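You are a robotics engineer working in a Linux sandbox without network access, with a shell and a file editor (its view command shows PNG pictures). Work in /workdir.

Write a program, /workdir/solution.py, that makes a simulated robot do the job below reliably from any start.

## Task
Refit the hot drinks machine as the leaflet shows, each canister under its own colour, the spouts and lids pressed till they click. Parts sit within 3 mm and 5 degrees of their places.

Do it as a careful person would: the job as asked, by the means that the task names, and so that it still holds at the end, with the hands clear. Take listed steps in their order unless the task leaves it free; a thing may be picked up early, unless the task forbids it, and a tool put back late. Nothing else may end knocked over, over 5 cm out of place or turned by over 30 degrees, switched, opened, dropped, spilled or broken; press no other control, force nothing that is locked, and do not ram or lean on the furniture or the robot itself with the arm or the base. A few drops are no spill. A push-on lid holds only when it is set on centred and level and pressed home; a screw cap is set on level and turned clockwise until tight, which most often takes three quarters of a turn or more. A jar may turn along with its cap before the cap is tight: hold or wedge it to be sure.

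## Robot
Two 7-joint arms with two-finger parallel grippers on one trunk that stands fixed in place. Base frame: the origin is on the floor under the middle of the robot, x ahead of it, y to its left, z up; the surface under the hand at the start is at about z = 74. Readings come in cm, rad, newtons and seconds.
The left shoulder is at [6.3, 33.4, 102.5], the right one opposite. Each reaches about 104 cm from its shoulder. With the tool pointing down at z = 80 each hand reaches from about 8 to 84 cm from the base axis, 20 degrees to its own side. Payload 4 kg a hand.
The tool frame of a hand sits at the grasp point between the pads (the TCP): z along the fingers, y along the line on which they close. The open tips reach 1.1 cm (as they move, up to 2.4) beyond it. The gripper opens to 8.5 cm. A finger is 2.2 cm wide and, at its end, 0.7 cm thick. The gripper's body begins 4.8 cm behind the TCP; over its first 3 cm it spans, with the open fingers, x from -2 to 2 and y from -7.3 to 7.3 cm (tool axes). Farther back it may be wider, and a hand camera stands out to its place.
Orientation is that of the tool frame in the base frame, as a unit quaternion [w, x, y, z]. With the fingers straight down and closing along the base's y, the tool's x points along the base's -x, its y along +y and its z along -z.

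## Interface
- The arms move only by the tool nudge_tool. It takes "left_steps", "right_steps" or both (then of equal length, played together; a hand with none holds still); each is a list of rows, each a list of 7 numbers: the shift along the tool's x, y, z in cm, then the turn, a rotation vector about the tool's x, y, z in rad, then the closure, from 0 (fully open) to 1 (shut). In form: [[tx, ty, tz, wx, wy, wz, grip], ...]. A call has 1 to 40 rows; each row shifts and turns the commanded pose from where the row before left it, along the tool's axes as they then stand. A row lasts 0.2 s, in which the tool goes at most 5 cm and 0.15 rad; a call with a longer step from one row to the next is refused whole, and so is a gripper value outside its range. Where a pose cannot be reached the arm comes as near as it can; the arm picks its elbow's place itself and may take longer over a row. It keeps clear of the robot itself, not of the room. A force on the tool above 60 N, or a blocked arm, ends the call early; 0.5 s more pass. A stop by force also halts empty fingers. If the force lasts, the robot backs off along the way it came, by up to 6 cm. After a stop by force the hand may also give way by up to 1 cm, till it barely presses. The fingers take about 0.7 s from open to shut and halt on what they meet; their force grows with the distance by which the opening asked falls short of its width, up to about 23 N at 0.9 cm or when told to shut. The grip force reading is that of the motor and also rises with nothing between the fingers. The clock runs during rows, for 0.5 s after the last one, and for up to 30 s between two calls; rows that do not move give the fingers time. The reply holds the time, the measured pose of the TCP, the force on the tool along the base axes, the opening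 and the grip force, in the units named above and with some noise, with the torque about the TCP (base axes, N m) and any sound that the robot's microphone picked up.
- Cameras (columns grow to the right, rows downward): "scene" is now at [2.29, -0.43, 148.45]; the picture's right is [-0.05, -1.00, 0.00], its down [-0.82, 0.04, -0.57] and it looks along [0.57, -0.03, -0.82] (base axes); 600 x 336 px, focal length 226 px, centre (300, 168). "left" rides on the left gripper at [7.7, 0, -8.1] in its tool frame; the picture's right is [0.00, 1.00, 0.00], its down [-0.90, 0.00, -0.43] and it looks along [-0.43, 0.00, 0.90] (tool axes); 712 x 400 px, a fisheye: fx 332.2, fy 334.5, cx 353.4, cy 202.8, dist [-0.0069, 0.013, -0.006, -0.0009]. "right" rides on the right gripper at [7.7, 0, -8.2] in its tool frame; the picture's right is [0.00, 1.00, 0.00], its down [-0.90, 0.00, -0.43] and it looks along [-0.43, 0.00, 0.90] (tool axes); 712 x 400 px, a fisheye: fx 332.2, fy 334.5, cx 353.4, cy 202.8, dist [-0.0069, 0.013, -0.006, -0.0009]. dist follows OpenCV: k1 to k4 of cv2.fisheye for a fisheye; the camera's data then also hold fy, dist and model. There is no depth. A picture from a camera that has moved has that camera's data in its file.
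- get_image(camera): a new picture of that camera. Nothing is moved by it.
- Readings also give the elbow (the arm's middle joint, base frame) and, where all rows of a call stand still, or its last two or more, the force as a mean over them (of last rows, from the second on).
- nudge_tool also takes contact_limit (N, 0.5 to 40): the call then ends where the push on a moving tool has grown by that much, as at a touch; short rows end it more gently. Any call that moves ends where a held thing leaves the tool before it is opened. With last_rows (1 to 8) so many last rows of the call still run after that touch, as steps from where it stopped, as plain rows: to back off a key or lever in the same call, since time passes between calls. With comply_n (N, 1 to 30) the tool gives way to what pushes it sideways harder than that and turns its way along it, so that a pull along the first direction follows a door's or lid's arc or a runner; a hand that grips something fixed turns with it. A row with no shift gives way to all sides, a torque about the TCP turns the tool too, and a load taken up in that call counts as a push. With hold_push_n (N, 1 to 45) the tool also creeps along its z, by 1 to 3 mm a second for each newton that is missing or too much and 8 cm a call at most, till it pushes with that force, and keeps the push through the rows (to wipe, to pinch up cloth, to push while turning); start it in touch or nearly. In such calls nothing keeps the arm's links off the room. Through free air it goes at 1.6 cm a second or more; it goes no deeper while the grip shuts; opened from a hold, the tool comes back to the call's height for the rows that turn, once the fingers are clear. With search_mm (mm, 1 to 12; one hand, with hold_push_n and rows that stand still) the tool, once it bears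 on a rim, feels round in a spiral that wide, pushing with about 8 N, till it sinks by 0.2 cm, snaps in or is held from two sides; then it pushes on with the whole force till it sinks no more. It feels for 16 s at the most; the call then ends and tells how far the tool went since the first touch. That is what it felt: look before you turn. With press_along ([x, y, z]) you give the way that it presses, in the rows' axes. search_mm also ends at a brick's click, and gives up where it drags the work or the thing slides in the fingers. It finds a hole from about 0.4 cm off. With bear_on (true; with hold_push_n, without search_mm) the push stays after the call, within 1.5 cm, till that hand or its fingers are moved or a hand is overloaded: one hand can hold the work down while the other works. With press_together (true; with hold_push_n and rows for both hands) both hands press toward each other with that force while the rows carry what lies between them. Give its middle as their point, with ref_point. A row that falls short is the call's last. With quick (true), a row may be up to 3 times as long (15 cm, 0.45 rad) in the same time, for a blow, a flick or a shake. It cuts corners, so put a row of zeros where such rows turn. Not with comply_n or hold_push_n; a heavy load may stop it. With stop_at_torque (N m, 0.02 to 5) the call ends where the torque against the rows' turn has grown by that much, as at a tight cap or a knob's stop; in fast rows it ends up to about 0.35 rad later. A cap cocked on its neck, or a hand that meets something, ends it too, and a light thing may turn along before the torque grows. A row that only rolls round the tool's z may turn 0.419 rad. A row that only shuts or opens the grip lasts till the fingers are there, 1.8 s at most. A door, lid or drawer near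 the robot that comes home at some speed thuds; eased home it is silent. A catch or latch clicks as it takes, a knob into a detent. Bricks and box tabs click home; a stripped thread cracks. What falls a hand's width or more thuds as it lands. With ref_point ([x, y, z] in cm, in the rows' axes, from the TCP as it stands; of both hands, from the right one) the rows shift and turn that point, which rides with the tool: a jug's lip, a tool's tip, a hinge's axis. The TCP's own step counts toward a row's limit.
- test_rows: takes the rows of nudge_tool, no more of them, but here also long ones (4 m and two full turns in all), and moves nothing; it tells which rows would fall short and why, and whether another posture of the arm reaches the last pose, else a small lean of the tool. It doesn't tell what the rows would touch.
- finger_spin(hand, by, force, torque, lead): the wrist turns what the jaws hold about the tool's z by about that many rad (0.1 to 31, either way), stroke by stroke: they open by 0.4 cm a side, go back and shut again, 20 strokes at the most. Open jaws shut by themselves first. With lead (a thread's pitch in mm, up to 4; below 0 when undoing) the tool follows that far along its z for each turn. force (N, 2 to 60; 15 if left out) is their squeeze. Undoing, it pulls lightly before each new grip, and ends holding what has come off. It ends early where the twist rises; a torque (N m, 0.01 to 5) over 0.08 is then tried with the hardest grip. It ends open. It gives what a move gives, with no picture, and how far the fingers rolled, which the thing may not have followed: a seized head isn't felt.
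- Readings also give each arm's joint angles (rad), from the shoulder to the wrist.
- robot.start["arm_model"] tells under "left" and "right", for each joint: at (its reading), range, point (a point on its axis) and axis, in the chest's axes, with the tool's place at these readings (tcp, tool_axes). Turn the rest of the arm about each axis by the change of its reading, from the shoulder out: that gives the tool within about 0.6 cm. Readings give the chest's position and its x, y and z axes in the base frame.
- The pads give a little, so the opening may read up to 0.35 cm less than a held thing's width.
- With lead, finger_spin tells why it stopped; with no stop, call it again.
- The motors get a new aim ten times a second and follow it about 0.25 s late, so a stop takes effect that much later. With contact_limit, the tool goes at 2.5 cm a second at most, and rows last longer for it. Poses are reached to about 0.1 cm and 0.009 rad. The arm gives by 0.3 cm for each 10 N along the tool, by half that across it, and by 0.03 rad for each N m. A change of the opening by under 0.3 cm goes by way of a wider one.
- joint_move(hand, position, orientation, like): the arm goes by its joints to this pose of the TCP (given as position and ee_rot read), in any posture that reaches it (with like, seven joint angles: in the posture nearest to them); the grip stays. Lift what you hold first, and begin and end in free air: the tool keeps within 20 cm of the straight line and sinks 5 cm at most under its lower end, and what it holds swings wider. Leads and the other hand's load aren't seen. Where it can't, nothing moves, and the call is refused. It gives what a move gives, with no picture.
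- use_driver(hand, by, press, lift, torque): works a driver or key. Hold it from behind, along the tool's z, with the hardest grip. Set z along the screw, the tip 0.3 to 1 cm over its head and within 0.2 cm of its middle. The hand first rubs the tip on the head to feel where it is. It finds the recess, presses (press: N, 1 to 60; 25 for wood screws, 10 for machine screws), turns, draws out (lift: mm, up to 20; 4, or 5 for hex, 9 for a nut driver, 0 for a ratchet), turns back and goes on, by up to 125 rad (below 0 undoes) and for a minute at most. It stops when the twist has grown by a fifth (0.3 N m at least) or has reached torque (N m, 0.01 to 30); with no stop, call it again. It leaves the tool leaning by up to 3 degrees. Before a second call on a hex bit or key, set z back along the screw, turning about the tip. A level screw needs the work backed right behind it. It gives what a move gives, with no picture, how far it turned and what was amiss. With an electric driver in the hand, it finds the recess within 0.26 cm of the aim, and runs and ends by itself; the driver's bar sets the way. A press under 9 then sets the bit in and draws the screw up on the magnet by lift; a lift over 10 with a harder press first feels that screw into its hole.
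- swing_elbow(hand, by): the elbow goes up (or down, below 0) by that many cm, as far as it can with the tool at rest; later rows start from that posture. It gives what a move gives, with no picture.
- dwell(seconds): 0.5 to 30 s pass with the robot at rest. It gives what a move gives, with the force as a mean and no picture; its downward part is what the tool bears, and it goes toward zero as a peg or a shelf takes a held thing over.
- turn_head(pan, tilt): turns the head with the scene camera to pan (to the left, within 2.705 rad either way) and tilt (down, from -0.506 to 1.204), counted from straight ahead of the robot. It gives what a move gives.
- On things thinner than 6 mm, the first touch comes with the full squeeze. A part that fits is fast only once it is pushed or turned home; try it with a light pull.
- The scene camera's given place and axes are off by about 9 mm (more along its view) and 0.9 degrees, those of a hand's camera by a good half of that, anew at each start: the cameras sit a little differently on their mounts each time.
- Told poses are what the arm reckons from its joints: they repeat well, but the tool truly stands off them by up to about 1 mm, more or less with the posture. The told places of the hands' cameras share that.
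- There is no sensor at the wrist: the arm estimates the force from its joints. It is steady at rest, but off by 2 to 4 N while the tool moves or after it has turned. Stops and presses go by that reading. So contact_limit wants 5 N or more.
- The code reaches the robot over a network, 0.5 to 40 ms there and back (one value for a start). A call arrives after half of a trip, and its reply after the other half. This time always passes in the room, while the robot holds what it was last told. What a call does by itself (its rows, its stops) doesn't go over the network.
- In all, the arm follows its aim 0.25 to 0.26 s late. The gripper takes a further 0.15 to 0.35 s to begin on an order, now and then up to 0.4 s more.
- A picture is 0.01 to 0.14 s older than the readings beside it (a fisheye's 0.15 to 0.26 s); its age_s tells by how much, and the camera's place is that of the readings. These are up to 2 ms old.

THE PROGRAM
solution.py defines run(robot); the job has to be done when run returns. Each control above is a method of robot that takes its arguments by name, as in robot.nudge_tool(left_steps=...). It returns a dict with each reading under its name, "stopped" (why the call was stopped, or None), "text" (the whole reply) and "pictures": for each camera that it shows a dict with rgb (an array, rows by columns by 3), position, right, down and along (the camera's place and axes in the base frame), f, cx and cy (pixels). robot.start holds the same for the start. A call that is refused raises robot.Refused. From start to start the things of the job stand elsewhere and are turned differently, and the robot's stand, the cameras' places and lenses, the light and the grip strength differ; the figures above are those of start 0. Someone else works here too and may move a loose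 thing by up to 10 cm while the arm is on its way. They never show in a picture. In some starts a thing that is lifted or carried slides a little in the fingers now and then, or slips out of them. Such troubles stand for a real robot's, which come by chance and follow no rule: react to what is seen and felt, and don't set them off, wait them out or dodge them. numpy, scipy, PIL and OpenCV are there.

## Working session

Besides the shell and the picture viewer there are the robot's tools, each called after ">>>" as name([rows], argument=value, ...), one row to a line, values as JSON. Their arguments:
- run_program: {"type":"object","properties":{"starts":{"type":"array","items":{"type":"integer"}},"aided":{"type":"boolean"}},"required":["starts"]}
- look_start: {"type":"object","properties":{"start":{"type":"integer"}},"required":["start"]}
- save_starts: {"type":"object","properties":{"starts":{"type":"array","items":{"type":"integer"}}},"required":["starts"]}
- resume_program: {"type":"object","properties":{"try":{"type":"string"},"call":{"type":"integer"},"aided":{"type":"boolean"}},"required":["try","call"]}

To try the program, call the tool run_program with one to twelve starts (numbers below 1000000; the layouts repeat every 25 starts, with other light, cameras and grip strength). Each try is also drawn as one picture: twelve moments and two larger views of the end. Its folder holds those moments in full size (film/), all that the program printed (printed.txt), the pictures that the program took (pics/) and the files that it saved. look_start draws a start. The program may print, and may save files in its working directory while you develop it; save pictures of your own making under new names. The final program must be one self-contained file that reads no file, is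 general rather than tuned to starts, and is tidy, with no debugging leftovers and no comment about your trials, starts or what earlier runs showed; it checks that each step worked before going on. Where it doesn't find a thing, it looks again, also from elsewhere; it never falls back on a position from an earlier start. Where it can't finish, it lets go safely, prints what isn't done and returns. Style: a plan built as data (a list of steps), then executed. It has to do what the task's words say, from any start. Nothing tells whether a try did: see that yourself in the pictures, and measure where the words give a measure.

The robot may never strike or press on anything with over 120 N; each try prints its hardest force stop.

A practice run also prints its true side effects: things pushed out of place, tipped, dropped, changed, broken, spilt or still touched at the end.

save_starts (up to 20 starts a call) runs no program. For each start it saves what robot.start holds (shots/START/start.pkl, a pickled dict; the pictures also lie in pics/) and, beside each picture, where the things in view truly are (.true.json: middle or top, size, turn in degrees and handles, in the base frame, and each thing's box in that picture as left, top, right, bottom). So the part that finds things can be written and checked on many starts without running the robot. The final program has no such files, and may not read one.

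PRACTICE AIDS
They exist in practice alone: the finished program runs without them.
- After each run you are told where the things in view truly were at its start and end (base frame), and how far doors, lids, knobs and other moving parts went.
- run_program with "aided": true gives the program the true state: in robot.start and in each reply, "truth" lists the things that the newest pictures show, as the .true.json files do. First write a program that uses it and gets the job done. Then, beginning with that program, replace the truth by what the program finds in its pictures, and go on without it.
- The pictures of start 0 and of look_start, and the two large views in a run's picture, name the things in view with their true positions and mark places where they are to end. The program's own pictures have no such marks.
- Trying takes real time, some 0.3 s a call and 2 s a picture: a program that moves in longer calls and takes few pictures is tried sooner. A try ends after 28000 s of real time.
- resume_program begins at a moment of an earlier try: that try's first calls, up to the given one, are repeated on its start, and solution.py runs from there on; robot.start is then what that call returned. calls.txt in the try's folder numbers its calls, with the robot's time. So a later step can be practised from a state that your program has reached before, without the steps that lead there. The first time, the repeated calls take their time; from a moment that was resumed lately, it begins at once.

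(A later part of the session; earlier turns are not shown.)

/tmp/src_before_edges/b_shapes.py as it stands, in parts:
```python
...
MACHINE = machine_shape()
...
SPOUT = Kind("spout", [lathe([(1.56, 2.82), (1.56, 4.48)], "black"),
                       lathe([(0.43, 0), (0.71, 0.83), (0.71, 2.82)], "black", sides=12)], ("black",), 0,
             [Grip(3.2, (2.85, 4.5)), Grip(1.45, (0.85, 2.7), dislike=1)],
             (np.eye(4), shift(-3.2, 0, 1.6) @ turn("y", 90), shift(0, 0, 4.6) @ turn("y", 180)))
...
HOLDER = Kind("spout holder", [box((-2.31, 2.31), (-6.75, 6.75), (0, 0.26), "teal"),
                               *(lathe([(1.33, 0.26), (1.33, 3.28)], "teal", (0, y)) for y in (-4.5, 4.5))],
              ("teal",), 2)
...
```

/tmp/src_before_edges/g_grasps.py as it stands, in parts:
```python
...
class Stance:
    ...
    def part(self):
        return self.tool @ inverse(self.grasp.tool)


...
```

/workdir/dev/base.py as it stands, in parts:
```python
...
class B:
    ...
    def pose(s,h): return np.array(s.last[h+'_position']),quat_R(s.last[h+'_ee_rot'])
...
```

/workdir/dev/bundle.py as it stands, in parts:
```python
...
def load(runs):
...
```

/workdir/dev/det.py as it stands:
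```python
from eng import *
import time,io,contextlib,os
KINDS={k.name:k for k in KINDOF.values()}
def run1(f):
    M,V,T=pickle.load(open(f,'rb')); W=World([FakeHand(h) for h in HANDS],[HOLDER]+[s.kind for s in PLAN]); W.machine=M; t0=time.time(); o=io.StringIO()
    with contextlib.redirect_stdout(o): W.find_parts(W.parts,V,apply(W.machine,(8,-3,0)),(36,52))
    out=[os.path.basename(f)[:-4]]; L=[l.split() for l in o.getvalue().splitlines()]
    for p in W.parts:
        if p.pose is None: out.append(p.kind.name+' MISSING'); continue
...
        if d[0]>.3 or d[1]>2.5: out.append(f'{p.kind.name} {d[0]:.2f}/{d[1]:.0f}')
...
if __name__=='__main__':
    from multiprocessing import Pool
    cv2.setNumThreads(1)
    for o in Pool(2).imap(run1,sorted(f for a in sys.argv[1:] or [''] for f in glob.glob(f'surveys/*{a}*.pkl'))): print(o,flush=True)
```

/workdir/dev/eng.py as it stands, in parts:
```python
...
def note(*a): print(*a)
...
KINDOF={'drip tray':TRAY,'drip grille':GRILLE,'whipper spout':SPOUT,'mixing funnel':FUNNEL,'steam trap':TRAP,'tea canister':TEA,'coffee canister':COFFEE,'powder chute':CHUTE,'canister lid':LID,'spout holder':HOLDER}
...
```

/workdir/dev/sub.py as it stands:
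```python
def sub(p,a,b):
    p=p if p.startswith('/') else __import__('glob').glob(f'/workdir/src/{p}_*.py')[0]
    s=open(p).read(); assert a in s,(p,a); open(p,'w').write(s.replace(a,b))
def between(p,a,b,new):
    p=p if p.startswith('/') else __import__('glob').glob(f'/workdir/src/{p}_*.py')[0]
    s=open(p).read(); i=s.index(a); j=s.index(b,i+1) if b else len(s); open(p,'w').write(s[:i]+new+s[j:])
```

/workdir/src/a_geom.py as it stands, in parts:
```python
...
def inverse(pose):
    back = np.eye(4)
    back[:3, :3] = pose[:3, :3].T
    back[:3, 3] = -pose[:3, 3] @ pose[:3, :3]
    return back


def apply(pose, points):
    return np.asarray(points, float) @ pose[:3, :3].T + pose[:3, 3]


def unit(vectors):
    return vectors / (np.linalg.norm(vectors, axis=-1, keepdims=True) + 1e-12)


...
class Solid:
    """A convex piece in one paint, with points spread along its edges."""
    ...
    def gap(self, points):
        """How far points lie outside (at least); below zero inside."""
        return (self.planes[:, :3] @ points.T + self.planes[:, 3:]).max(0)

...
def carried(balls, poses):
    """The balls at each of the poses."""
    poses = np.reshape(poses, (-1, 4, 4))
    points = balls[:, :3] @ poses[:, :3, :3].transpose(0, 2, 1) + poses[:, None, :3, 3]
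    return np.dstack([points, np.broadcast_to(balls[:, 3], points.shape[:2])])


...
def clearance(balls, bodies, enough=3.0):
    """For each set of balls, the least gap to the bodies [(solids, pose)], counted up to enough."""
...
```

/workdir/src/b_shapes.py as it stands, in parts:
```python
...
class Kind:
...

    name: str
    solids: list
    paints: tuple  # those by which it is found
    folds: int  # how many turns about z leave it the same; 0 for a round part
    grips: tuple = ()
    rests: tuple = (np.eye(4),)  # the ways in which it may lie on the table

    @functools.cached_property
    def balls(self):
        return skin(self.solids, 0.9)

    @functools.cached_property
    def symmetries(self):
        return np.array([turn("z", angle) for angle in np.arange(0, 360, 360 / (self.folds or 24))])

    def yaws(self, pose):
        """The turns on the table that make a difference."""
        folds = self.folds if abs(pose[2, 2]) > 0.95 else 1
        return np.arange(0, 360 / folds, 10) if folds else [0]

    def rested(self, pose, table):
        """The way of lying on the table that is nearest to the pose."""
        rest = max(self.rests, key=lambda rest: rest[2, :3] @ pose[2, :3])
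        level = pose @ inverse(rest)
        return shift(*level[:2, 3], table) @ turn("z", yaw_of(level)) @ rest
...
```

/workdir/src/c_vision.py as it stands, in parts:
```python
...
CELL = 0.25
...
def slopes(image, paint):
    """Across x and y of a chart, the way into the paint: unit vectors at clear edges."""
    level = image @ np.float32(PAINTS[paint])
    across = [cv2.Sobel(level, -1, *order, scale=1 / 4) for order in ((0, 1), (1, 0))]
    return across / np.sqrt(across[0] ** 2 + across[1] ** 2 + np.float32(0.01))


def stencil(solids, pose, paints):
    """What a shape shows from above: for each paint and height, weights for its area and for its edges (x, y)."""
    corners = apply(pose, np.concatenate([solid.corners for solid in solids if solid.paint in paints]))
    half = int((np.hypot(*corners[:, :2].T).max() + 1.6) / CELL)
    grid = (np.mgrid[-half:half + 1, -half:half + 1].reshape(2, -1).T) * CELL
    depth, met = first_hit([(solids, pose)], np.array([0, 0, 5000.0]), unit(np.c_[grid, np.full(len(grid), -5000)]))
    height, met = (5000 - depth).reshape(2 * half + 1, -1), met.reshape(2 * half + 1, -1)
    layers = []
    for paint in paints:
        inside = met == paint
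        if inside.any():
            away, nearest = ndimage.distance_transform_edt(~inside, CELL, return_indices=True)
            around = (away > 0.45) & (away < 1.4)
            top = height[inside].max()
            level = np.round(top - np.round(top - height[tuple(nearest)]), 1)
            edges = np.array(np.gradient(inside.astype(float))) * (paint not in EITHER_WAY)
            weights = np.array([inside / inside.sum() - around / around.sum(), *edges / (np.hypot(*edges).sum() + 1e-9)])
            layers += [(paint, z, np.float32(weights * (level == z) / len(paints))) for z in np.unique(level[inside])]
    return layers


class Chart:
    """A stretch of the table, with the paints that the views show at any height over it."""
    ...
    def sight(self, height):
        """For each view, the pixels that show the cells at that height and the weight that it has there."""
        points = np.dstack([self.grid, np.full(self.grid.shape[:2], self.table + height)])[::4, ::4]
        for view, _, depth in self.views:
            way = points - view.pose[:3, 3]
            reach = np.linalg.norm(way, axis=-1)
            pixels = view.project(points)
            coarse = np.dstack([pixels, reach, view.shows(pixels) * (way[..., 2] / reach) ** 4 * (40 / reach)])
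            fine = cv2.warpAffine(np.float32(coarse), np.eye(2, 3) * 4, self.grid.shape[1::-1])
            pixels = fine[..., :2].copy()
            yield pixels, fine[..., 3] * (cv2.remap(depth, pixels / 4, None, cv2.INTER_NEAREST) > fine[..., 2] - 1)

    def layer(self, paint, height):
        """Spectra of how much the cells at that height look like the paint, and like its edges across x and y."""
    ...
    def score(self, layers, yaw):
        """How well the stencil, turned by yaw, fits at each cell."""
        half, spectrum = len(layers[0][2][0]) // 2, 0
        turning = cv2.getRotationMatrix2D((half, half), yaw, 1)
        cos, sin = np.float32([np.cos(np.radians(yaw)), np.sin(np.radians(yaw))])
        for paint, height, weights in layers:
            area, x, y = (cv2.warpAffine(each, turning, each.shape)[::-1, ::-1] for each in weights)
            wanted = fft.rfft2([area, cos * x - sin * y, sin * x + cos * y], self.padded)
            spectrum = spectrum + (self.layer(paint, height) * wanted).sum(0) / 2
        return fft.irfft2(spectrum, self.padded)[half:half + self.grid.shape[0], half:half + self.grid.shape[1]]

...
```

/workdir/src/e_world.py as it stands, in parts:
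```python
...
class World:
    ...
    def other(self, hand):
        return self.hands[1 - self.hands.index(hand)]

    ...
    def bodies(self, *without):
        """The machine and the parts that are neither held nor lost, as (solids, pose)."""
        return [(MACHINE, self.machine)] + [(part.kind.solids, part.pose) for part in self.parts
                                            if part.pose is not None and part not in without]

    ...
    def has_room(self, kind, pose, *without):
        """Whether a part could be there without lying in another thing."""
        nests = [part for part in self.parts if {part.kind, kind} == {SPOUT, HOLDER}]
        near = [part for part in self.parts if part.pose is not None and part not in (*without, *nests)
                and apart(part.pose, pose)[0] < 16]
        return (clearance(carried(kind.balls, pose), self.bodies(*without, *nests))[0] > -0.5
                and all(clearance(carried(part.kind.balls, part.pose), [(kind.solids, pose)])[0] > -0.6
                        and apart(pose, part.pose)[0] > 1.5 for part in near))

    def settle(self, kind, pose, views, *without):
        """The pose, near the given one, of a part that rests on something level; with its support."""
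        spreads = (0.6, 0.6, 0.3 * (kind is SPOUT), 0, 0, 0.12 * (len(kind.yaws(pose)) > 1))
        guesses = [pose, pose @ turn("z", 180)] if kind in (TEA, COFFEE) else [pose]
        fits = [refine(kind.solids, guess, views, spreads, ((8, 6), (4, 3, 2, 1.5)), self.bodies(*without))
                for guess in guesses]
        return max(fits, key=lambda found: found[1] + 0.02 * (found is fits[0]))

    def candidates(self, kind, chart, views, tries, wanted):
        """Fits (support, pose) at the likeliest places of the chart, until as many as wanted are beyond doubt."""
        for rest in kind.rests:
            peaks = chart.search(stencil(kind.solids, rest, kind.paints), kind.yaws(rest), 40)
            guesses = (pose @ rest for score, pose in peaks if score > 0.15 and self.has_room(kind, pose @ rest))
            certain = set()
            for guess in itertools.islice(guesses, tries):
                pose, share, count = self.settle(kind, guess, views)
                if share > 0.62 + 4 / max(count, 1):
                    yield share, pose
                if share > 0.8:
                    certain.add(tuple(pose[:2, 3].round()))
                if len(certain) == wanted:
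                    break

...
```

View /tmp/v.png

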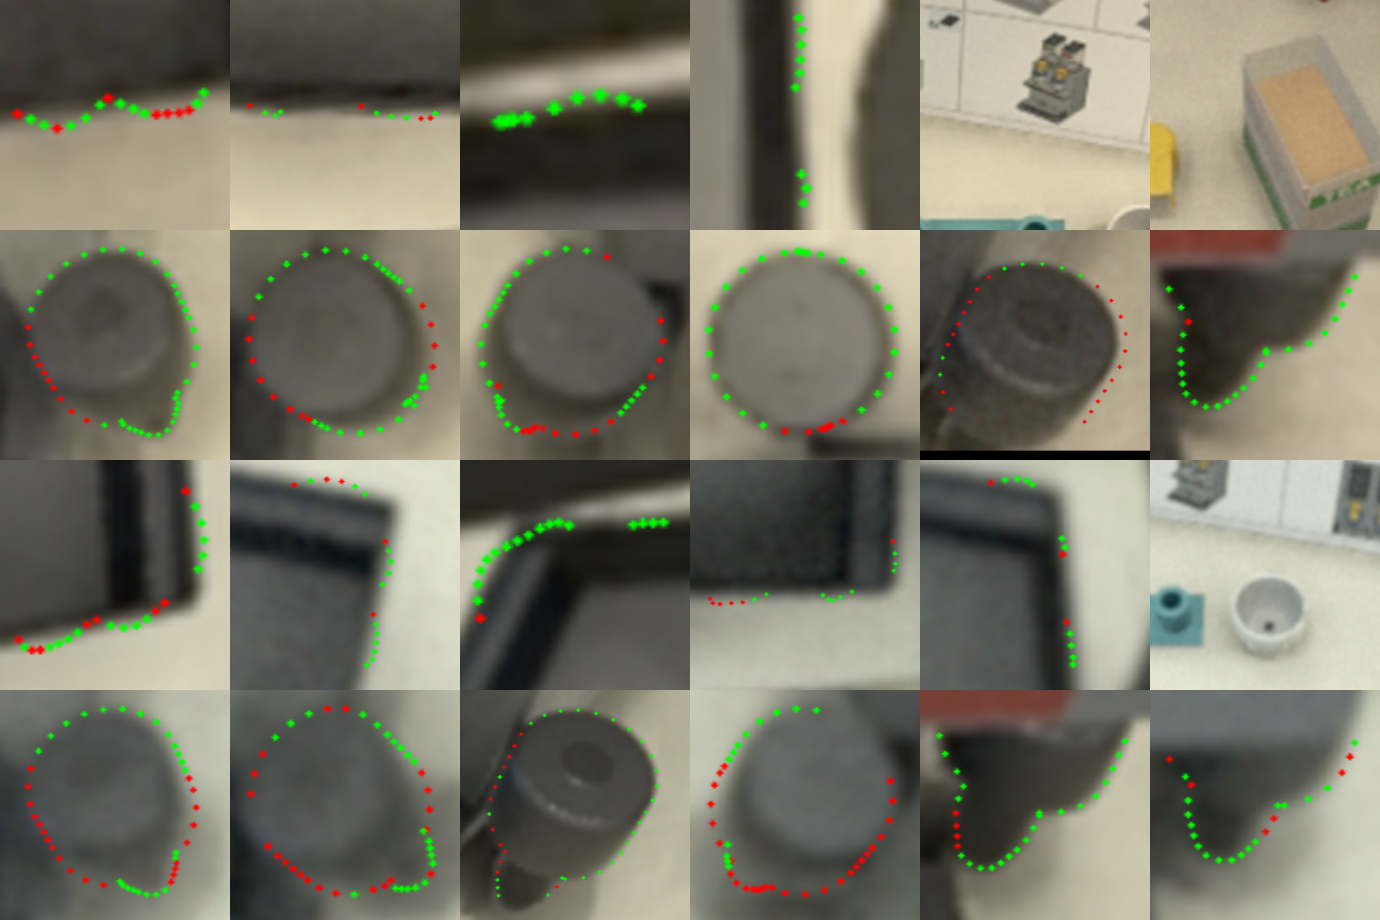

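```bash
cd /workdir; cat > /tmp/t1.py <<'E'
from eng import *
import eng,time
KINDS={k.name:k for k in KINDOF.values()}
def run1(f):
    M,V,T=pickle.load(open(f,'rb')); mid=apply(M,(8,-3,0))[:2]; out={}
    B=[(MACHINE,M)]+[(KINDS[n].solids,p) for n,p in T if n!='spout']
    ch=Chart(V,*np.c_[mid-(36,52),mid+(36,52)],M[2,3],B)
    G=ch.grid; P=np.dstack([G,np.full(G.shape[:2],M[2,3]+1.5)]).reshape(-1,3); mask=np.ones(len(P),bool)
    for s,p in B:
        if s is HOLDER.solids: continue
        mask&=Solid(np.concatenate([x.corners for x in (s if s is not MACHINE else s[:4])]),spacing=99).gap(apply(inverse(p),P))>1.2
    mask=mask.reshape(G.shape[:2])
    for n,p in T:
        if n=='spout': mask&=np.linalg.norm(G-p[:2,3],axis=-1)>4
    r=np.hypot(*np.mgrid[-14:15,-14:15])*CELL
    def disc(a,b): w=((r>=a)&(r<b)).astype(np.float32); return w/w.sum()
    F=lambda im,k: cv2.filter2D(np.float32(im),-1,np.float32(k),borderType=cv2.BORDER_CONSTANT)
    E=np.array(np.gradient((r<1.56).astype(float))); E/=np.hypot(*E).sum()
    per={}
    for z in (4.48,3.6):
        rows=[]
        for (view,maps,_),(px,w) in zip(ch.views,ch.sight(z)):
            L=np.log(cv2.remap(view.rgb,px,None,cv2.INTER_LINEAR)+np.float32(12)); way=G-view.pose[:2,3]; h=view.pose[2,3]-M[2,3]-z; c=h/np.sqrt((way**2).sum(-1)+h*h)
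            rows.append((w,c,L,cv2.remap(maps['black'],px,None,cv2.INTER_LINEAR),unit(way)))
        per[z]=rows
    S={}
    def mean(z,fn,p):
        num=den=0
        for w,c,L,b,u in per[z]:
            ww=w*c**(p-4); num=num+ww*fn(L,b,u,c); den=den+ww
        return num/(den+1e-2)
    for p in (4,1):
        e=mean(4.48,lambda L,b,u,c:slopes(L,'black'),p); S[f'edge{p}']=F(e[0],E[0])+F(e[1],E[1])
        S[f'area{p}']=F(mean(4.48,lambda L,b,u,c:b,p),disc(0,1.56)-disc(2,3))
        S[f'mid{p}']=F(mean(3.6,lambda L,b,u,c:b,p),disc(0,1.56)-disc(2,3))
        # sides: edges across the line of sight are those of the silhouette at any height of the head
        def side(L,b,u,c):
            g=slopes(L,'black'); t=np.array([-u[...,1],u[...,0]]); return (g*t).sum(0)*t
        e=mean(3.6,side,p); S[f'side{p}']=2*(F(e[0],E[0])+F(e[1],E[1]))
        S[f'half{p}']=(S[f'edge{p}']+S[f'area{p}'])/2; S[f'es{p}']=(S[f'edge{p}']+S[f'side{p}'])/2; S[f'all{p}']=(S[f'edge{p}']+S[f'side{p}']+S[f'mid{p}'])/3
    for n,p in T:
        if n=='spout' and p[2,2]>.9:
            near=np.linalg.norm(G-p[:2,3],axis=-1)<0.7
            for k,s in S.items(): out.setdefault(k,[]).append(((s==ndimage.maximum_filter(s,17))&mask&(s>s[near].max())).sum())
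    return out
from multiprocessing import Pool
cv2.setNumThreads(1)
R=Pool(2).map(run1,sorted(glob.glob('surveys/*.pkl')))
for k in R[0]: print(k,np.sort(sum((r.get(k,[]) for r in R),[]))[-10:])
E
time dev/py /tmp/t1.py
```

```text
edge4 [ 2  2  3  6  7  9 13 30 41 48]
area4 [ 0  0  0  1  1  3  3  5  9 10]
mid4 [0 0 0 0 1 1 1 1 4 6]
side4 [ 1  1  1  2  2  4  5  6 24 24]
half4 [ 0  0  0  1  2  3  6  7  7 13]
es4 [ 1  2  2  2  3  3  6  9 21 27]
all4 [ 0  0  0  1  1  2  3  5  5 14]
edge1 [ 2  2  2  3  3  4  5 11 26 28]
area1 [0 0 0 0 0 1 1 2 3 6]
mid1 [0 0 0 0 0 0 1 1 1 5]
side1 [ 0  0  0  0  0  0  1  2 12 15]
half1 [ 0  0  0  0  0  1  2  4  5 12]
es1 [ 0  0  0  0  1  1  1  3 12 16]
all1 [0 0 0 0 0 0 1 1 5 7]
real	1m0.481s
user	0m54.214s
sys	0m56.673s
```

```bash
cd /workdir; cat > /tmp/e.py <<'E'
from sub import *
sub('c','(way[..., 2] / reach) ** 4 * (40 / reach)','-way[..., 2] * 40 / reach ** 2')
sub('c','''            weights = np.array([inside / inside.sum() - around / around.sum(), *edges / (np.hypot(*edges).sum() + 1e-9)])
''','''            area = inside / inside.sum() - around / around.sum()
            weights = np.array([0.65 * area, *0.35 * edges / (np.hypot(*edges).sum() + 1e-9)])
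''')
sub('c','(self.layer(paint, height) * wanted).sum(0) / 2','(self.layer(paint, height) * wanted).sum(0)')
between('e','        nests = [part','    def settle(','''        nests = [part for part in self.parts if {part.kind, kind} == {SPOUT, HOLDER}]
        others = [part for part in self.parts if part.pose is not None and part not in (*without, *nests)]
        return (clearance(carried(kind.balls, pose), self.bodies(*without, *nests))[0] > -0.5
                and not any(part.kind.encloses(inverse(part.pose) @ pose, kind)
                            or kind.encloses(inverse(pose) @ part.pose, part.kind) for part in others))

''')
sub('b','''    @functools.cached_property
    def symmetries(self):''','''    @functools.cached_property
    def hull(self):
        return Solid(np.concatenate([solid.corners for solid in self.solids]), spacing=99)

    def encloses(self, pose, other):
        """Whether the middle of another part, at that pose in this one's frame, lies within this one."""
        return self.hull.gap(apply(pose, [other.hull.middle]))[0] < 0.3

    @functools.cached_property
    def symmetries(self):''')
sub('e','yield share, pose\n','yield share - 12 / count, pose\n')
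sub('e','for guess in itertools.islice(guesses, tries):','for rank, guess in enumerate(itertools.islice(guesses, tries)):')
sub('e','''                if share > 0.62 + 4''','''                if share > 0.62 + 4 / max(count, 1) and rank > 1: note("rank", kind.name, rank, round(share, 2), count, np.round(pose[:3, 3], 1))  # dev
                if share > 0.62 + 4''')
sub('/workdir/dev/det.py',"L=[l.split() for l in o.getvalue().splitlines()]","L=[l.split() for l in o.getvalue().splitlines() if l[0]=='f']; out+=[l[5:]+';' for l in o.getvalue().splitlines() if l[0]=='r']")
E
dev/py /tmp/e.py; time dev/py det.py | cut -c1-300
```

```text
010_start1 spout 2 0.91 213 [ 66.4 -13.1  73.9]; coffee canister 6 0.91 692 [83.5 17.4 73.9]; min 0.75 late ['coffee'] 21s
011_start17 min 0.73 late [] 14s
011_start18 tea canister 3 0.64 1461 [67.3 37.9 74. ]; min 0.72 late [] 14s
011_start2 chute 2 0.86 678 [44.8 47.6 74.1]; min 0.72 late [] 15s
011_start20 min 0.7 late [] 11s
011_start22 coffee canister 2 0.68 1322 [73.7 33.  74. ]; min 0.75 late ['chute'] 18s
011_start4 min 0.75 late ['chute'] 15s
011_start5 tea canister MISSING min 0.63 late [] 15s
011_start7 chute 2 0.74 595 [47.4 66.6 74. ]; spout 7 0.76 234 [45.8 23.3 74. ]; min 0.71 late ['spout'] 21s
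011_start8 min 0.73 late [] 10s
011_start9 min 0.72 late [] 9s
013_start0 min 0.72 late [] 9s
013_start16 coffee canister 2 0.89 1727 [60.  24.6 74. ]; chute 2 0.89 505 [37.5 31.8 74. ]; min 0.7 late [] 10s
013_start3 min 0.73 late [] 11s
013_start6 min 0.75 late [] 9s
014_start25 lid 0.30/0 min 0.75 late [] 12s
014_start29 min 0.73 late ['chute'] 11s
014_start30 tea canister MISSING min 0.62 late [] 14s
014_start31 spout 3 0.86 204 [59.  -2.6 73.9]; min 0.76 late [] 9s
014_start32 coffee canister 3 0.88 772 [69.6 54.9 74. ]; chute 2 0.71 621 [47.3 66.5 74. ]; spout 11 0.7 231 [45.8 23.4 74.1]; spout 10 0.65 181 [31.9 49.5 78.7]; min 0.65 late ['spout'] 22s
014_start33 min 0.7 late [] 12s
014_start43 tea canister 0.31/0 min 0.74 late [] 12s
014_start44 spout 3 0.9 320 [ 54.9 -11.6  73.9]; min 0.75 late [] 10s
real	2m37.776s
user	4m45.188s
sys	0m17.488s
```

```bash
cd /workdir; ls; ls src dev; wc -l src/*.py; cat src/c_vision.py
```

```text
build.py
dev
pics
runs
shots
solution.py
src
start0
dev:
ba.py
base.py
bundle.pkl
bundle.py
cal0.pkl
cal0b.pkl
cal0c.pkl
cal_010_start1.pkl
cal_011_start17.pkl
cal_011_start18.pkl
cal_011_start2.pkl
cal_011_start20.pkl
cal_011_start22.pkl
cal_011_start4.pkl
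cal_011_start5.pkl
cal_011_start7.pkl
cal_011_start8.pkl
cal_011_start9.pkl
cam.py
ch.py
coarse.py
det.py
dims.py
e1.py
eng.py
errs.py
fitm.py
fitp.py
kinsurvey.py
machines.pkl
plantest.py
prep.py
py
rd.py
rec.py
sub.py
surveys
t.py
verdict.py

src:
a_geom.py
b_shapes.py
c_vision.py
d_arm.py
e_world.py
f_planner.py
g_grasps.py
h_job.py
i_plan.py
  189 src/a_geom.py
  184 src/b_shapes.py
  285 src/c_vision.py
  190 src/d_arm.py
  128 src/e_world.py
  107 src/f_planner.py
  258 src/g_grasps.py
  384 src/h_job.py
   57 src/i_plan.py
 1782 total
# ---------------------------------------------------------------- pictures

# Weights of the relative steps in red, green and blue that mark the way into each paint.
PAINTS = {"black": (-0.2, -0.35, -0.15), "shade": (-0.9, -1.0, -0.3), "case": (0.6, 1.0, 0.4),
          "blue": (-0.8, 0.0, 0.8), "yellow": (0.4, 0.4, -0.8), "red": (1.0, -0.7, -0.3),
          "green": (-1.0, 1.5, -0.5), "teal": (-1.0, 0.5, 0.5), "steel": (0.6, 1.0, 0.4),
          "powder": (0.9, 0.0, -0.9)}
EITHER_WAY = ("case", "steel")


class View:
    """A picture of a hand's fisheye camera, with the pose and opening of that hand."""

    def __init__(self, picture, hand, tool, opening):
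        self.hand, self.tool, self.opening = hand, tool, opening
        self.rgb = cv2.GaussianBlur(np.asarray(picture["rgb"], np.uint8), (0, 0), 0.6)
        axes = np.array([picture["right"], picture["down"], picture["along"]], float).T
        self.told = shift(*picture["position"])
        self.told[:3, :3] = Rotation.from_matrix(axes).as_matrix()
        self.pose = self.told
        self.focal = np.array([picture["f"], picture["fy"]], float)
        self.centre = np.array([picture["cx"], picture["cy"]], float) - 0.5
        self.distortion = np.r_[np.array(picture["dist"], float)[::-1], 1.0]

    def pixels(self, local):
        """Where points given in the camera's axes show."""
        radius = np.hypot(local[..., 0], local[..., 1]) + 1e-9
        angle = np.minimum(np.arctan2(radius, local[..., 2]), 1.5)
        scale = angle * np.polyval(self.distortion, angle ** 2) / radius
        return self.centre + self.focal * local[..., :2] * scale[..., None]

    def project(self, points):
        return self.pixels(apply(inverse(self.pose), points))

    def rays(self):
        """The directions in which every fourth pixel of every fourth row looks."""
        rows, columns = np.mgrid[:self.rgb.shape[0]:4, :self.rgb.shape[1]:4]
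        flat = (np.dstack([columns, rows]) - self.centre) / self.focal
        angle = np.linalg.norm(flat, axis=-1, keepdims=True)
        return np.dstack([unit(flat) * np.sin(angle), np.cos(angle)]) @ self.pose[:3, :3].T

    def shows(self, pixels, border=6):
        size = np.array(self.rgb.shape[1::-1])
        return (((pixels > border) & (pixels < size - 1 - border)).all(-1)
                & (np.linalg.norm((pixels - self.centre) / self.focal, axis=-1) < 0.98))

    def colours(self, pixels):
        flat = pixels.reshape(len(pixels), -1, 2).astype(np.float32)
        values = cv2.remap(self.rgb, flat, None, cv2.INTER_LINEAR, borderMode=cv2.BORDER_REPLICATE)
        return values.reshape(pixels.shape[:-1] + (3,)).astype(np.float32)

    def fingers(self):
        return gripper(round(self.opening, 1)), self.tool


class Outline:
    """The points of a shape's edges that a view should show, in the shape's own frame."""

    def __init__(self, solids, pose, view, others=()):
        self.view = view
        eye = apply(inverse(pose), view.pose[:3, 3])
        found = []
        for number, solid in enumerate(solids):
            if solid.paint not in PAINTS:
                continue
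            rays = unit(solid.points - eye)
            facing = np.einsum("nfk,nk->nf", solid.faces, rays) < 0
            keep = facing.sum(1) == 1
            if solid.paint == "case":
                keep = facing.any(1) & (solid.points[:, 2] > 0.05)
                for other in solids:
                    keep &= (other is solid) | (other.gap(solid.points) > 0.05)
            outward = unit(np.cross(solid.tangents, rays))
            outward *= np.where((outward * solid.faces.sum(1)).sum(1) < 0, -1, 1)[:, None]
            found.append((solid.points[keep], solid.tangents[keep], outward[keep],
                          np.full(keep.sum(), solid.paint, "U8"), np.c_[np.full(keep.sum(), number), np.flatnonzero(keep)]))
        points, tangents, outward, paints, ids = map(np.concatenate, zip(*found))
        reach = np.linalg.norm(points - eye, axis=1)
        aside = outward * (1.6 * reach / view.focal[0])[:, None]
        rays = unit(np.r_[points - aside, points + aside] - eye) @ pose[:3, :3].T
        depth, met = first_hit([(solids, pose), view.fingers(), *others], view.pose[:3, 3], rays)
        (inner_depth, outer_depth), (inner, outer) = depth.reshape(2, -1), met.reshape(2, -1)
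        keep = (inner == paints) & (outer_depth > reach - 0.6) & view.shows(view.project(apply(pose, points)))
        keep &= np.where(paints == "case", inner_depth > reach - 0.6, outer != paints)
        self.points, self.tangents, self.outward, self.ids = points[keep], tangents[keep], outward[keep], ids[keep]
        self.weights = np.array([PAINTS[paint] for paint in paints[keep]], np.float32).reshape(-1, 3)
        self.either_way = np.isin(paints[keep], EITHER_WAY)

    def steps(self, to_camera, reach):
        """Pixels, their outward normals, and the strength of an edge at each offset along those."""
        pixels, ahead, beside = (self.view.pixels(apply(to_camera, self.points + 0.05 * step))
                                 for step in (0, self.tangents, self.outward))
        along = unit(ahead - pixels)
        normals = along[:, ::-1] * (1, -1)
        normals *= np.where((normals * (beside - pixels)).sum(1) < 0, -1, 1)[:, None]
        offsets = np.arange(-reach - 1, reach + 2)[:, None, None]
        spots = (pixels[:, None, None] + offsets * normals[:, None, None]
                 + np.array([-2, -0.7, 0.7, 2])[:, None] * along[:, None, None])
        profile = self.view.colours(spots).mean(2)
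        level = (profile.max(1) + profile.min(1)) / 2 + 12
        strength = np.einsum("nlc,nc->nl", profile[:, :-2] - profile[:, 2:], self.weights / level)
        return pixels, normals, np.where(self.either_way[:, None], abs(strength), strength)

    def match(self, to_camera, width):
        """Pixels, normals, the offset to the most likely edge, and its strength."""
        reach = int(2.2 * width) + 2
        pixels, normals, strength = self.steps(to_camera, reach)
        before, middle, after = strength[:, :-2], strength[:, 1:-1], strength[:, 2:]
        offsets = np.arange(1 - reach, reach) + np.clip(
            (after - before) / (2 * (2 * middle - before - after) + 1e-6), -0.5, 0.5)
        peaks = np.where((middle >= before) & (middle > after) & (middle > 0.05), middle, 0)
        best = np.arange(len(pixels)), (np.minimum(peaks, 0.5) * np.exp(-0.5 * (offsets / width) ** 2)).argmax(1)
        return pixels, normals, offsets[best], peaks[best]


def fit(outlines, to_camera, spreads, widths, values):
    """The parameters with which to_camera(view, parameters) lays the outlines on the pictures' edges."""
    spreads = np.asarray(spreads, float)
    nudges = np.diag(spreads * 1e-3)
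    outlines = [outline for outline in outlines if len(outline.points)]
    for width in widths if outlines else ():
        slopes, offsets, weights = [], [], []
        for outline in outlines:
            view = outline.view
            pixels, normals, offset, strength = outline.match(to_camera(view, values), width)
            moved = np.array([view.pixels(apply(to_camera(view, values + nudge), outline.points)) for nudge in nudges])
            slopes.append(((moved - pixels) * normals).sum(2).T / nudges.diagonal())
            offsets.append(offset)
            weights.append(np.minimum(strength / 0.25, 1))
        slopes, offsets, weights = map(np.concatenate, (slopes, offsets, weights))
        step = np.zeros(len(spreads))
        for scale in np.array([1.0, 0.6, 0.4, 0.3]) * width + 0.2:
            trust = weights / (1 + ((offsets - slopes @ step) / scale) ** 2) ** 1.5 / max(1.0, width / 2) ** 2 / 4
            information = (slopes.T * trust) @ slopes + np.diag(spreads ** -2.0)
            step = np.linalg.solve(information, (slopes.T * trust) @ offsets - values / spreads ** 2)
        values = values + step
    return values


def support(outlines, pose):
    """The share of the outlines' points that lie on an edge of their kind, and the number of points."""
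    hits = [np.zeros(0)]
    for outline in outlines:
        if len(outline.points):
            to_camera = inverse(outline.view.pose) @ pose
            reach = np.linalg.norm(apply(to_camera, outline.points), axis=1)
            slack = np.maximum(1.3, 0.07 * outline.view.focal[0] / reach)
            _, _, offset, strength = outline.match(to_camera, slack.mean() + 0.2)
            hits.append(np.minimum(strength / 0.1, 1) * np.exp(-0.5 * (offset / slack) ** 4))
    hits = np.concatenate(hits)
    return hits.sum() / (len(hits) + 5), len(hits)


def refine(solids, pose, views, spreads, widths, others=(), frame=None):
    """A shape's pose fitted to the views, with its support; spreads bound the shift and turn in the frame."""
    spreads = np.asarray(spreads, float)
    frame = shift(*pose[:3, 3]) if frame is None else frame
    free, start = np.flatnonzero(spreads), inverse(frame) @ pose

    def placed(values):
        change = np.zeros(6)
        change[free] = values
        return frame @ twist(change) @ start

    values = np.zeros(len(free))
    for stage in widths:
        outlines = [Outline(solids, pose, view, others) for view in views]
        values = fit(outlines, lambda view, values: inverse(view.pose) @ placed(values), spreads[free], stage, values)
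        pose = placed(values)
    return (pose, *support(outlines, pose))


# ---------------------------------------------------------------- coarse search

CELL = 0.25


def ramp(values, low, high):
    return np.clip((values - low) / (high - low), 0, 1)


def cues(view, table):
    """For each paint, how much each pixel looks like it, judged against the table top's colour."""
    rgb = view.rgb.astype(np.float32) + 6
    sample = rgb[::4, ::4][table]
    sample = sample[sample.sum(1) >= np.median(sample.sum(1))]
    red, green, blue = np.log(rgb / np.median(sample, 0)).transpose(2, 0, 1)
    light = (red + green + blue) / 3
    plain = ramp(abs(red - blue) + abs(2 * green - red - blue), 0.75, 0.45)
    return {"black": ramp(light, -0.4, -0.8) * plain,
            "steel": ramp(blue - red, 0.02, 0.1) * ramp(light, -0.8, -0.6) * plain,
            "shade": (ramp(blue - red, 0.0, 0.08) + ramp(light, -0.1, -0.35)) / 2 * ramp(light, -1.2, -0.9) * plain,
            "blue": ramp(blue - red, 0.4, 0.7) * ramp(blue - green, 0.15, 0.3),
            "yellow": ramp(green - blue, 0.3, 0.55),
            "red": ramp(red - green, 0.35, 0.6) * ramp(green - blue, 0.2, 0.05),
            "green": ramp(green - red, 0.15, 0.35) * ramp(green - blue, -0.05, 0.05),
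            "teal": ramp(green - red, 0.2, 0.4) * ramp(abs(green - blue), 0.3, 0.2),
            "powder": ramp(red - blue, 0.12, 0.28) * ramp(red - green, 0.06, 0.14) * ramp(green - blue, 0.45, 0.3)}


def slopes(image, paint):
    """Across x and y of a chart, the way into the paint: unit vectors at clear edges."""
    level = image @ np.float32(PAINTS[paint])
    across = [cv2.Sobel(level, -1, *order, scale=1 / 4) for order in ((0, 1), (1, 0))]
    return across / np.sqrt(across[0] ** 2 + across[1] ** 2 + np.float32(0.01))


def stencil(solids, pose, paints):
    """What a shape shows from above: for each paint and height, weights for its area and for its edges (x, y)."""
    corners = apply(pose, np.concatenate([solid.corners for solid in solids if solid.paint in paints]))
    half = int((np.hypot(*corners[:, :2].T).max() + 1.6) / CELL)
    grid = (np.mgrid[-half:half + 1, -half:half + 1].reshape(2, -1).T) * CELL
    depth, met = first_hit([(solids, pose)], np.array([0, 0, 5000.0]), unit(np.c_[grid, np.full(len(grid), -5000)]))
    height, met = (5000 - depth).reshape(2 * half + 1, -1), met.reshape(2 * half + 1, -1)
    layers = []
    for paint in paints:
        inside = met == paint
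        if inside.any():
            away, nearest = ndimage.distance_transform_edt(~inside, CELL, return_indices=True)
            around = (away > 0.45) & (away < 1.4)
            top = height[inside].max()
            level = np.round(top - np.round(top - height[tuple(nearest)]), 1)
            edges = np.array(np.gradient(inside.astype(float))) * (paint not in EITHER_WAY)
            area = inside / inside.sum() - around / around.sum()
            weights = np.array([0.65 * area, *0.35 * edges / (np.hypot(*edges).sum() + 1e-9)])
            layers += [(paint, z, np.float32(weights * (level == z) / len(paints))) for z in np.unique(level[inside])]
    return layers


class Chart:
    """A stretch of the table, with the paints that the views show at any height over it."""

    def __init__(self, views, xs, ys, table, bodies=()):
        self.views, self.table, self.layers, self.sights = [], table, {}, {}
        self.grid = np.stack(np.meshgrid(np.arange(*xs, CELL), np.arange(*ys, CELL), indexing="ij"), -1)
        self.padded = [fft.next_fast_len(size + 48, True) for size in self.grid.shape[:2]]
        for view in views:
            rays = view.rays()
            depth = first_hit([view.fingers(), *bodies], view.pose[:3, 3], rays.reshape(-1, 3))[0]
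            depth = ndimage.minimum_filter(depth.reshape(rays.shape[:2]), 3)
            bare = np.isinf(depth) & (rays[..., 2] < -0.6) & (rays @ view.pose[:3, 2] > 0.6)
            if bare.sum() > 200:
                self.views.append((view, cues(view, bare), np.float32(np.minimum(depth, 999))))

    def sight(self, height):
        """For each view, the pixels that show the cells at that height and the weight that it has there."""
        points = np.dstack([self.grid, np.full(self.grid.shape[:2], self.table + height)])[::4, ::4]
        for view, _, depth in self.views:
            way = points - view.pose[:3, 3]
            reach = np.linalg.norm(way, axis=-1)
            pixels = view.project(points)
            coarse = np.dstack([pixels, reach, view.shows(pixels) * -way[..., 2] * 40 / reach ** 2])
            fine = cv2.warpAffine(np.float32(coarse), np.eye(2, 3) * 4, self.grid.shape[1::-1])
            pixels = fine[..., :2].copy()
            yield pixels, fine[..., 3] * (cv2.remap(depth, pixels / 4, None, cv2.INTER_NEAREST) > fine[..., 2] - 1)

    def layer(self, paint, height):
        """Spectra of how much the cells at that height look like the paint, and like its edges across x and y."""
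        if (paint, height) not in self.layers:
            sums, total = np.zeros((3, *self.grid.shape[:2]), np.float32), np.float32(1e-2)
            for (view, maps, _), (pixels, weight) in zip(self.views, self.sight(height)):
                sums[0] += weight * cv2.remap(maps[paint], pixels, None, cv2.INTER_LINEAR)
                sums[1:] += weight * slopes(np.log(cv2.remap(view.rgb, pixels, None, cv2.INTER_LINEAR) + np.float32(12)), paint)
                total = total + weight
            self.layers[paint, height] = fft.rfft2(sums / total, self.padded)
        return self.layers[paint, height]

    def score(self, layers, yaw):
        """How well the stencil, turned by yaw, fits at each cell."""
        half, spectrum = len(layers[0][2][0]) // 2, 0
        turning = cv2.getRotationMatrix2D((half, half), yaw, 1)
        cos, sin = np.float32([np.cos(np.radians(yaw)), np.sin(np.radians(yaw))])
        for paint, height, weights in layers:
            area, x, y = (cv2.warpAffine(each, turning, each.shape)[::-1, ::-1] for each in weights)
            wanted = fft.rfft2([area, cos * x - sin * y, sin * x + cos * y], self.padded)
            spectrum = spectrum + (self.layer(paint, height) * wanted).sum(0)
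        return fft.irfft2(spectrum, self.padded)[half:half + self.grid.shape[0], half:half + self.grid.shape[1]]

    def search(self, layers, yaws, count):
        """The places and turns at which the stencil fits best, as (score, pose on the table)."""
        scores = [self.score(layers, yaw) for yaw in yaws]
        best, which = np.max(scores, 0), np.argmax(scores, 0)
        peaks = np.argwhere((best == ndimage.maximum_filter(best, 17)) & (best > 0.1))
        peaks = sorted(map(tuple, peaks), key=lambda peak: -best[peak])[:count]
        return [(best[peak], shift(*self.grid[peak], self.table) @ turn("z", yaws[which[peak]])) for peak in peaks]
```

```bash
cd /workdir; cat src/e_world.py; cat dev/det.py
```

```text
# ---------------------------------------------------------------- what stands where

@dataclass(eq=False)
class Part:
    kind: Kind
    pose: np.ndarray = None  # None while it is held or not found
    step: object = None  # the step that it has completed


class World:
    """The machine and the parts as last seen."""

    def __init__(self, hands, kinds):
        self.hands, self.machine, self.sightings = hands, None, []
        self.parts = [Part(kind) for kind in kinds]
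        self.room = room_shape()
        self.worktop = None  # the stretch of the table that is known to bear things

    def other(self, hand):
        return self.hands[1 - self.hands.index(hand)]

    @property
    def loose(self):
        return [part for part in self.parts if part.pose is not None and part.step is None]

    @property
    def table(self):
        return self.machine[2, 3]

    def bodies(self, *without):
        """The machine and the parts that are neither held nor lost, as (solids, pose)."""
        return [(MACHINE, self.machine)] + [(part.kind.solids, part.pose) for part in self.parts
                                            if part.pose is not None and part not in without]

    def find_machine(self, view):
        chart = Chart([view], (25, 90), (-80, 80), TABLE)
        for _, guess in chart.search(stencil(MACHINE, np.eye(4), ("black",)), np.arange(-42, 43, 6), 4):
            pose, share, count = refine(MACHINE, guess, [view], (1, 1, 1, 0.015, 0.015, 0.05),
                                        ((10, 7, 5), (4, 3, 2, 1.5)))
            if share > 0.65 and count > 80:
                self.machine = shift(*pose[:3, 3]) @ turn("z", yaw_of(pose))
                return True
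        return False

    def calibrate(self, view):
        """Adds a sighting of the machine, and finds its pose and the cameras' mounts from all so far."""
        pose, share, count = refine(MACHINE, self.machine, [view], (1, 1, 1, 0.012, 0.012, 0.02),
                                    ((14, 10, 7), (5, 4, 3), (2, 1.5, 1.5)))
        note("calibrate", view.hand, round(share, 2), count, np.round(untwist(inverse(self.machine) @ pose), 3))  # dev
        if share < 0.65 or count < 60:
            return
        centre = shift(2, 0, 12)
        self.sightings.append((view, inverse(view.pose) @ pose @ centre))

        def unpack(values):
            return shift(*values[:3]) @ turn("z", values[3]), dict(zip(HANDS, values[4:].reshape(2, 6)))

        def misfit(values):
            machine, mounts = unpack(values)
            errors = [untwist(inverse(machine @ centre) @ seen.told @ twist(mounts[seen.hand]) @ local)
                      / np.repeat([0.06, 0.003], 3) / max(1, np.linalg.norm(local[:3, 3]) / 30)
                      for seen, local in self.sightings]
            return np.r_[np.concatenate(errors), values[4:] / np.tile([0.5, 0.5, 0.9, 0.01, 0.01, 0.01], 2),
                         (values[2] - TABLE) / 0.3]

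        first = np.r_[self.machine[:3, 3], yaw_of(self.machine), np.concatenate([hand.mount for hand in self.hands])]
        self.machine, mounts = unpack(optimize.least_squares(misfit, first, loss="soft_l1", f_scale=2, x_scale="jac").x)
        for hand in self.hands:
            hand.mount = mounts[hand.name]

    def correct(self, views):
        """Gives earlier views the mounts as now known."""
        for view in views:
            view.pose = view.told @ twist(self.hands[HANDS.index(view.hand)].mount)

    def mark_out(self):
        """Learns from where the parts stand how far the table and the free space reach."""
        corners = [part.pose[:2, 3] for part in self.loose] + list(apply(self.machine, MACHINE[0].corners)[:, :2])
        self.worktop = ConvexHull(corners).equations
        points = [apply(inverse(self.machine) @ part.pose, part.kind.balls[:, :3]) for part in self.loose]
        self.room = room_shape(max([22.5] + [x + 0.3 - z / 2 for part in points for x, y, z in part if -40 < y < -11]))

    def has_room(self, kind, pose, *without):
        """Whether a part could be there without lying in another thing."""
        nests = [part for part in self.parts if {part.kind, kind} == {SPOUT, HOLDER}]
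        others = [part for part in self.parts if part.pose is not None and part not in (*without, *nests)]
        return (clearance(carried(kind.balls, pose), self.bodies(*without, *nests))[0] > -0.5
                and not any(part.kind.encloses(inverse(part.pose) @ pose, kind)
                            or kind.encloses(inverse(pose) @ part.pose, part.kind) for part in others))

    def settle(self, kind, pose, views, *without):
        """The pose, near the given one, of a part that rests on something level; with its support."""
        spreads = (0.6, 0.6, 0.3 * (kind is SPOUT), 0, 0, 0.12 * (len(kind.yaws(pose)) > 1))
        guesses = [pose, pose @ turn("z", 180)] if kind in (TEA, COFFEE) else [pose]
        fits = [refine(kind.solids, guess, views, spreads, ((8, 6), (4, 3, 2, 1.5)), self.bodies(*without))
                for guess in guesses]
        return max(fits, key=lambda found: found[1] + 0.02 * (found is fits[0]))

    def candidates(self, kind, chart, views, tries, wanted):
        """Fits (support, pose) at the likeliest places of the chart, until as many as wanted are beyond doubt."""
        for rest in kind.rests:
            peaks = chart.search(stencil(kind.solids, rest, kind.paints), kind.yaws(rest), 40)
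            guesses = (pose @ rest for score, pose in peaks if score > 0.15 and self.has_room(kind, pose @ rest))
            certain = set()
            for rank, guess in enumerate(itertools.islice(guesses, tries)):
                pose, share, count = self.settle(kind, guess, views)
                if share > 0.62 + 4 / max(count, 1) and rank > 1: note("rank", kind.name, rank, round(share, 2), count, np.round(pose[:3, 3], 1))  # dev
                if share > 0.62 + 4 / max(count, 1):
                    yield share - 12 / count, pose
                if share > 0.8:
                    certain.add(tuple(pose[:2, 3].round()))
                if len(certain) == wanted:
                    break

    def find_parts(self, parts, views, middle, reach):
        """Looks for the parts on the table within reach (x, y) of the middle, and notes where they are."""
        for tries in (4, 20):
            missing = [part for part in parts if part.pose is None]
            if not missing:
                return
            chart = Chart(views, *np.c_[middle[:2] - reach, middle[:2] + reach], self.table, self.bodies())
            kinds = collections.Counter(part.kind for part in missing)
            found = [(*fit, kind) for kind in kinds for fit in self.candidates(kind, chart, views, tries, kinds[kind])]
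            for share, pose, kind in sorted(found, key=lambda fit: -fit[0]):
                part = next((part for part in missing if part.kind is kind and part.pose is None), None)
                if part and self.has_room(kind, pose):
                    part.pose = pose
                    note("found", kind.name, np.round(pose[:3, 3], 2), round(yaw_of(pose)), round(pose[2, 2], 1), round(share, 2), tries)  # dev
from eng import *
import time,io,contextlib,os
KINDS={k.name:k for k in KINDOF.values()}
def run1(f):
    M,V,T=pickle.load(open(f,'rb')); W=World([FakeHand(h) for h in HANDS],[HOLDER]+[s.kind for s in PLAN]); W.machine=M; t0=time.time(); o=io.StringIO()
    with contextlib.redirect_stdout(o): W.find_parts(W.parts,V,apply(W.machine,(8,-3,0)),(36,52))
    out=[os.path.basename(f)[:-4]]; L=[l.split() for l in o.getvalue().splitlines() if l[0]=='f']; out+=[l[5:]+';' for l in o.getvalue().splitlines() if l[0]=='r']
    for p in W.parts:
        if p.pose is None: out.append(p.kind.name+' MISSING'); continue
        d=min([p.kind.misfit(p.pose,q) for k,q0 in T if k==p.kind.name for q in ([q0] if abs(q0[2,2])>.5 else [q0,q0@shift(0,0,4.6)@turn("x",180)])],default=(9,9))
        if d[0]>.3 or d[1]>2.5: out.append(f'{p.kind.name} {d[0]:.2f}/{d[1]:.0f}')
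    return ' '.join(out)+f' min {min(l[-2] for l in L)} late {[l[1] for l in L if l[-1]!="4"]} {time.time()-t0:.0f}s'
if __name__=='__main__':
    from multiprocessing import Pool
    cv2.setNumThreads(1)
    for o in Pool(2).imap(run1,sorted(f for a in sys.argv[1:] or [''] for f in glob.glob(f'surveys/*{a}*.pkl'))): print(o,flush=True)
```

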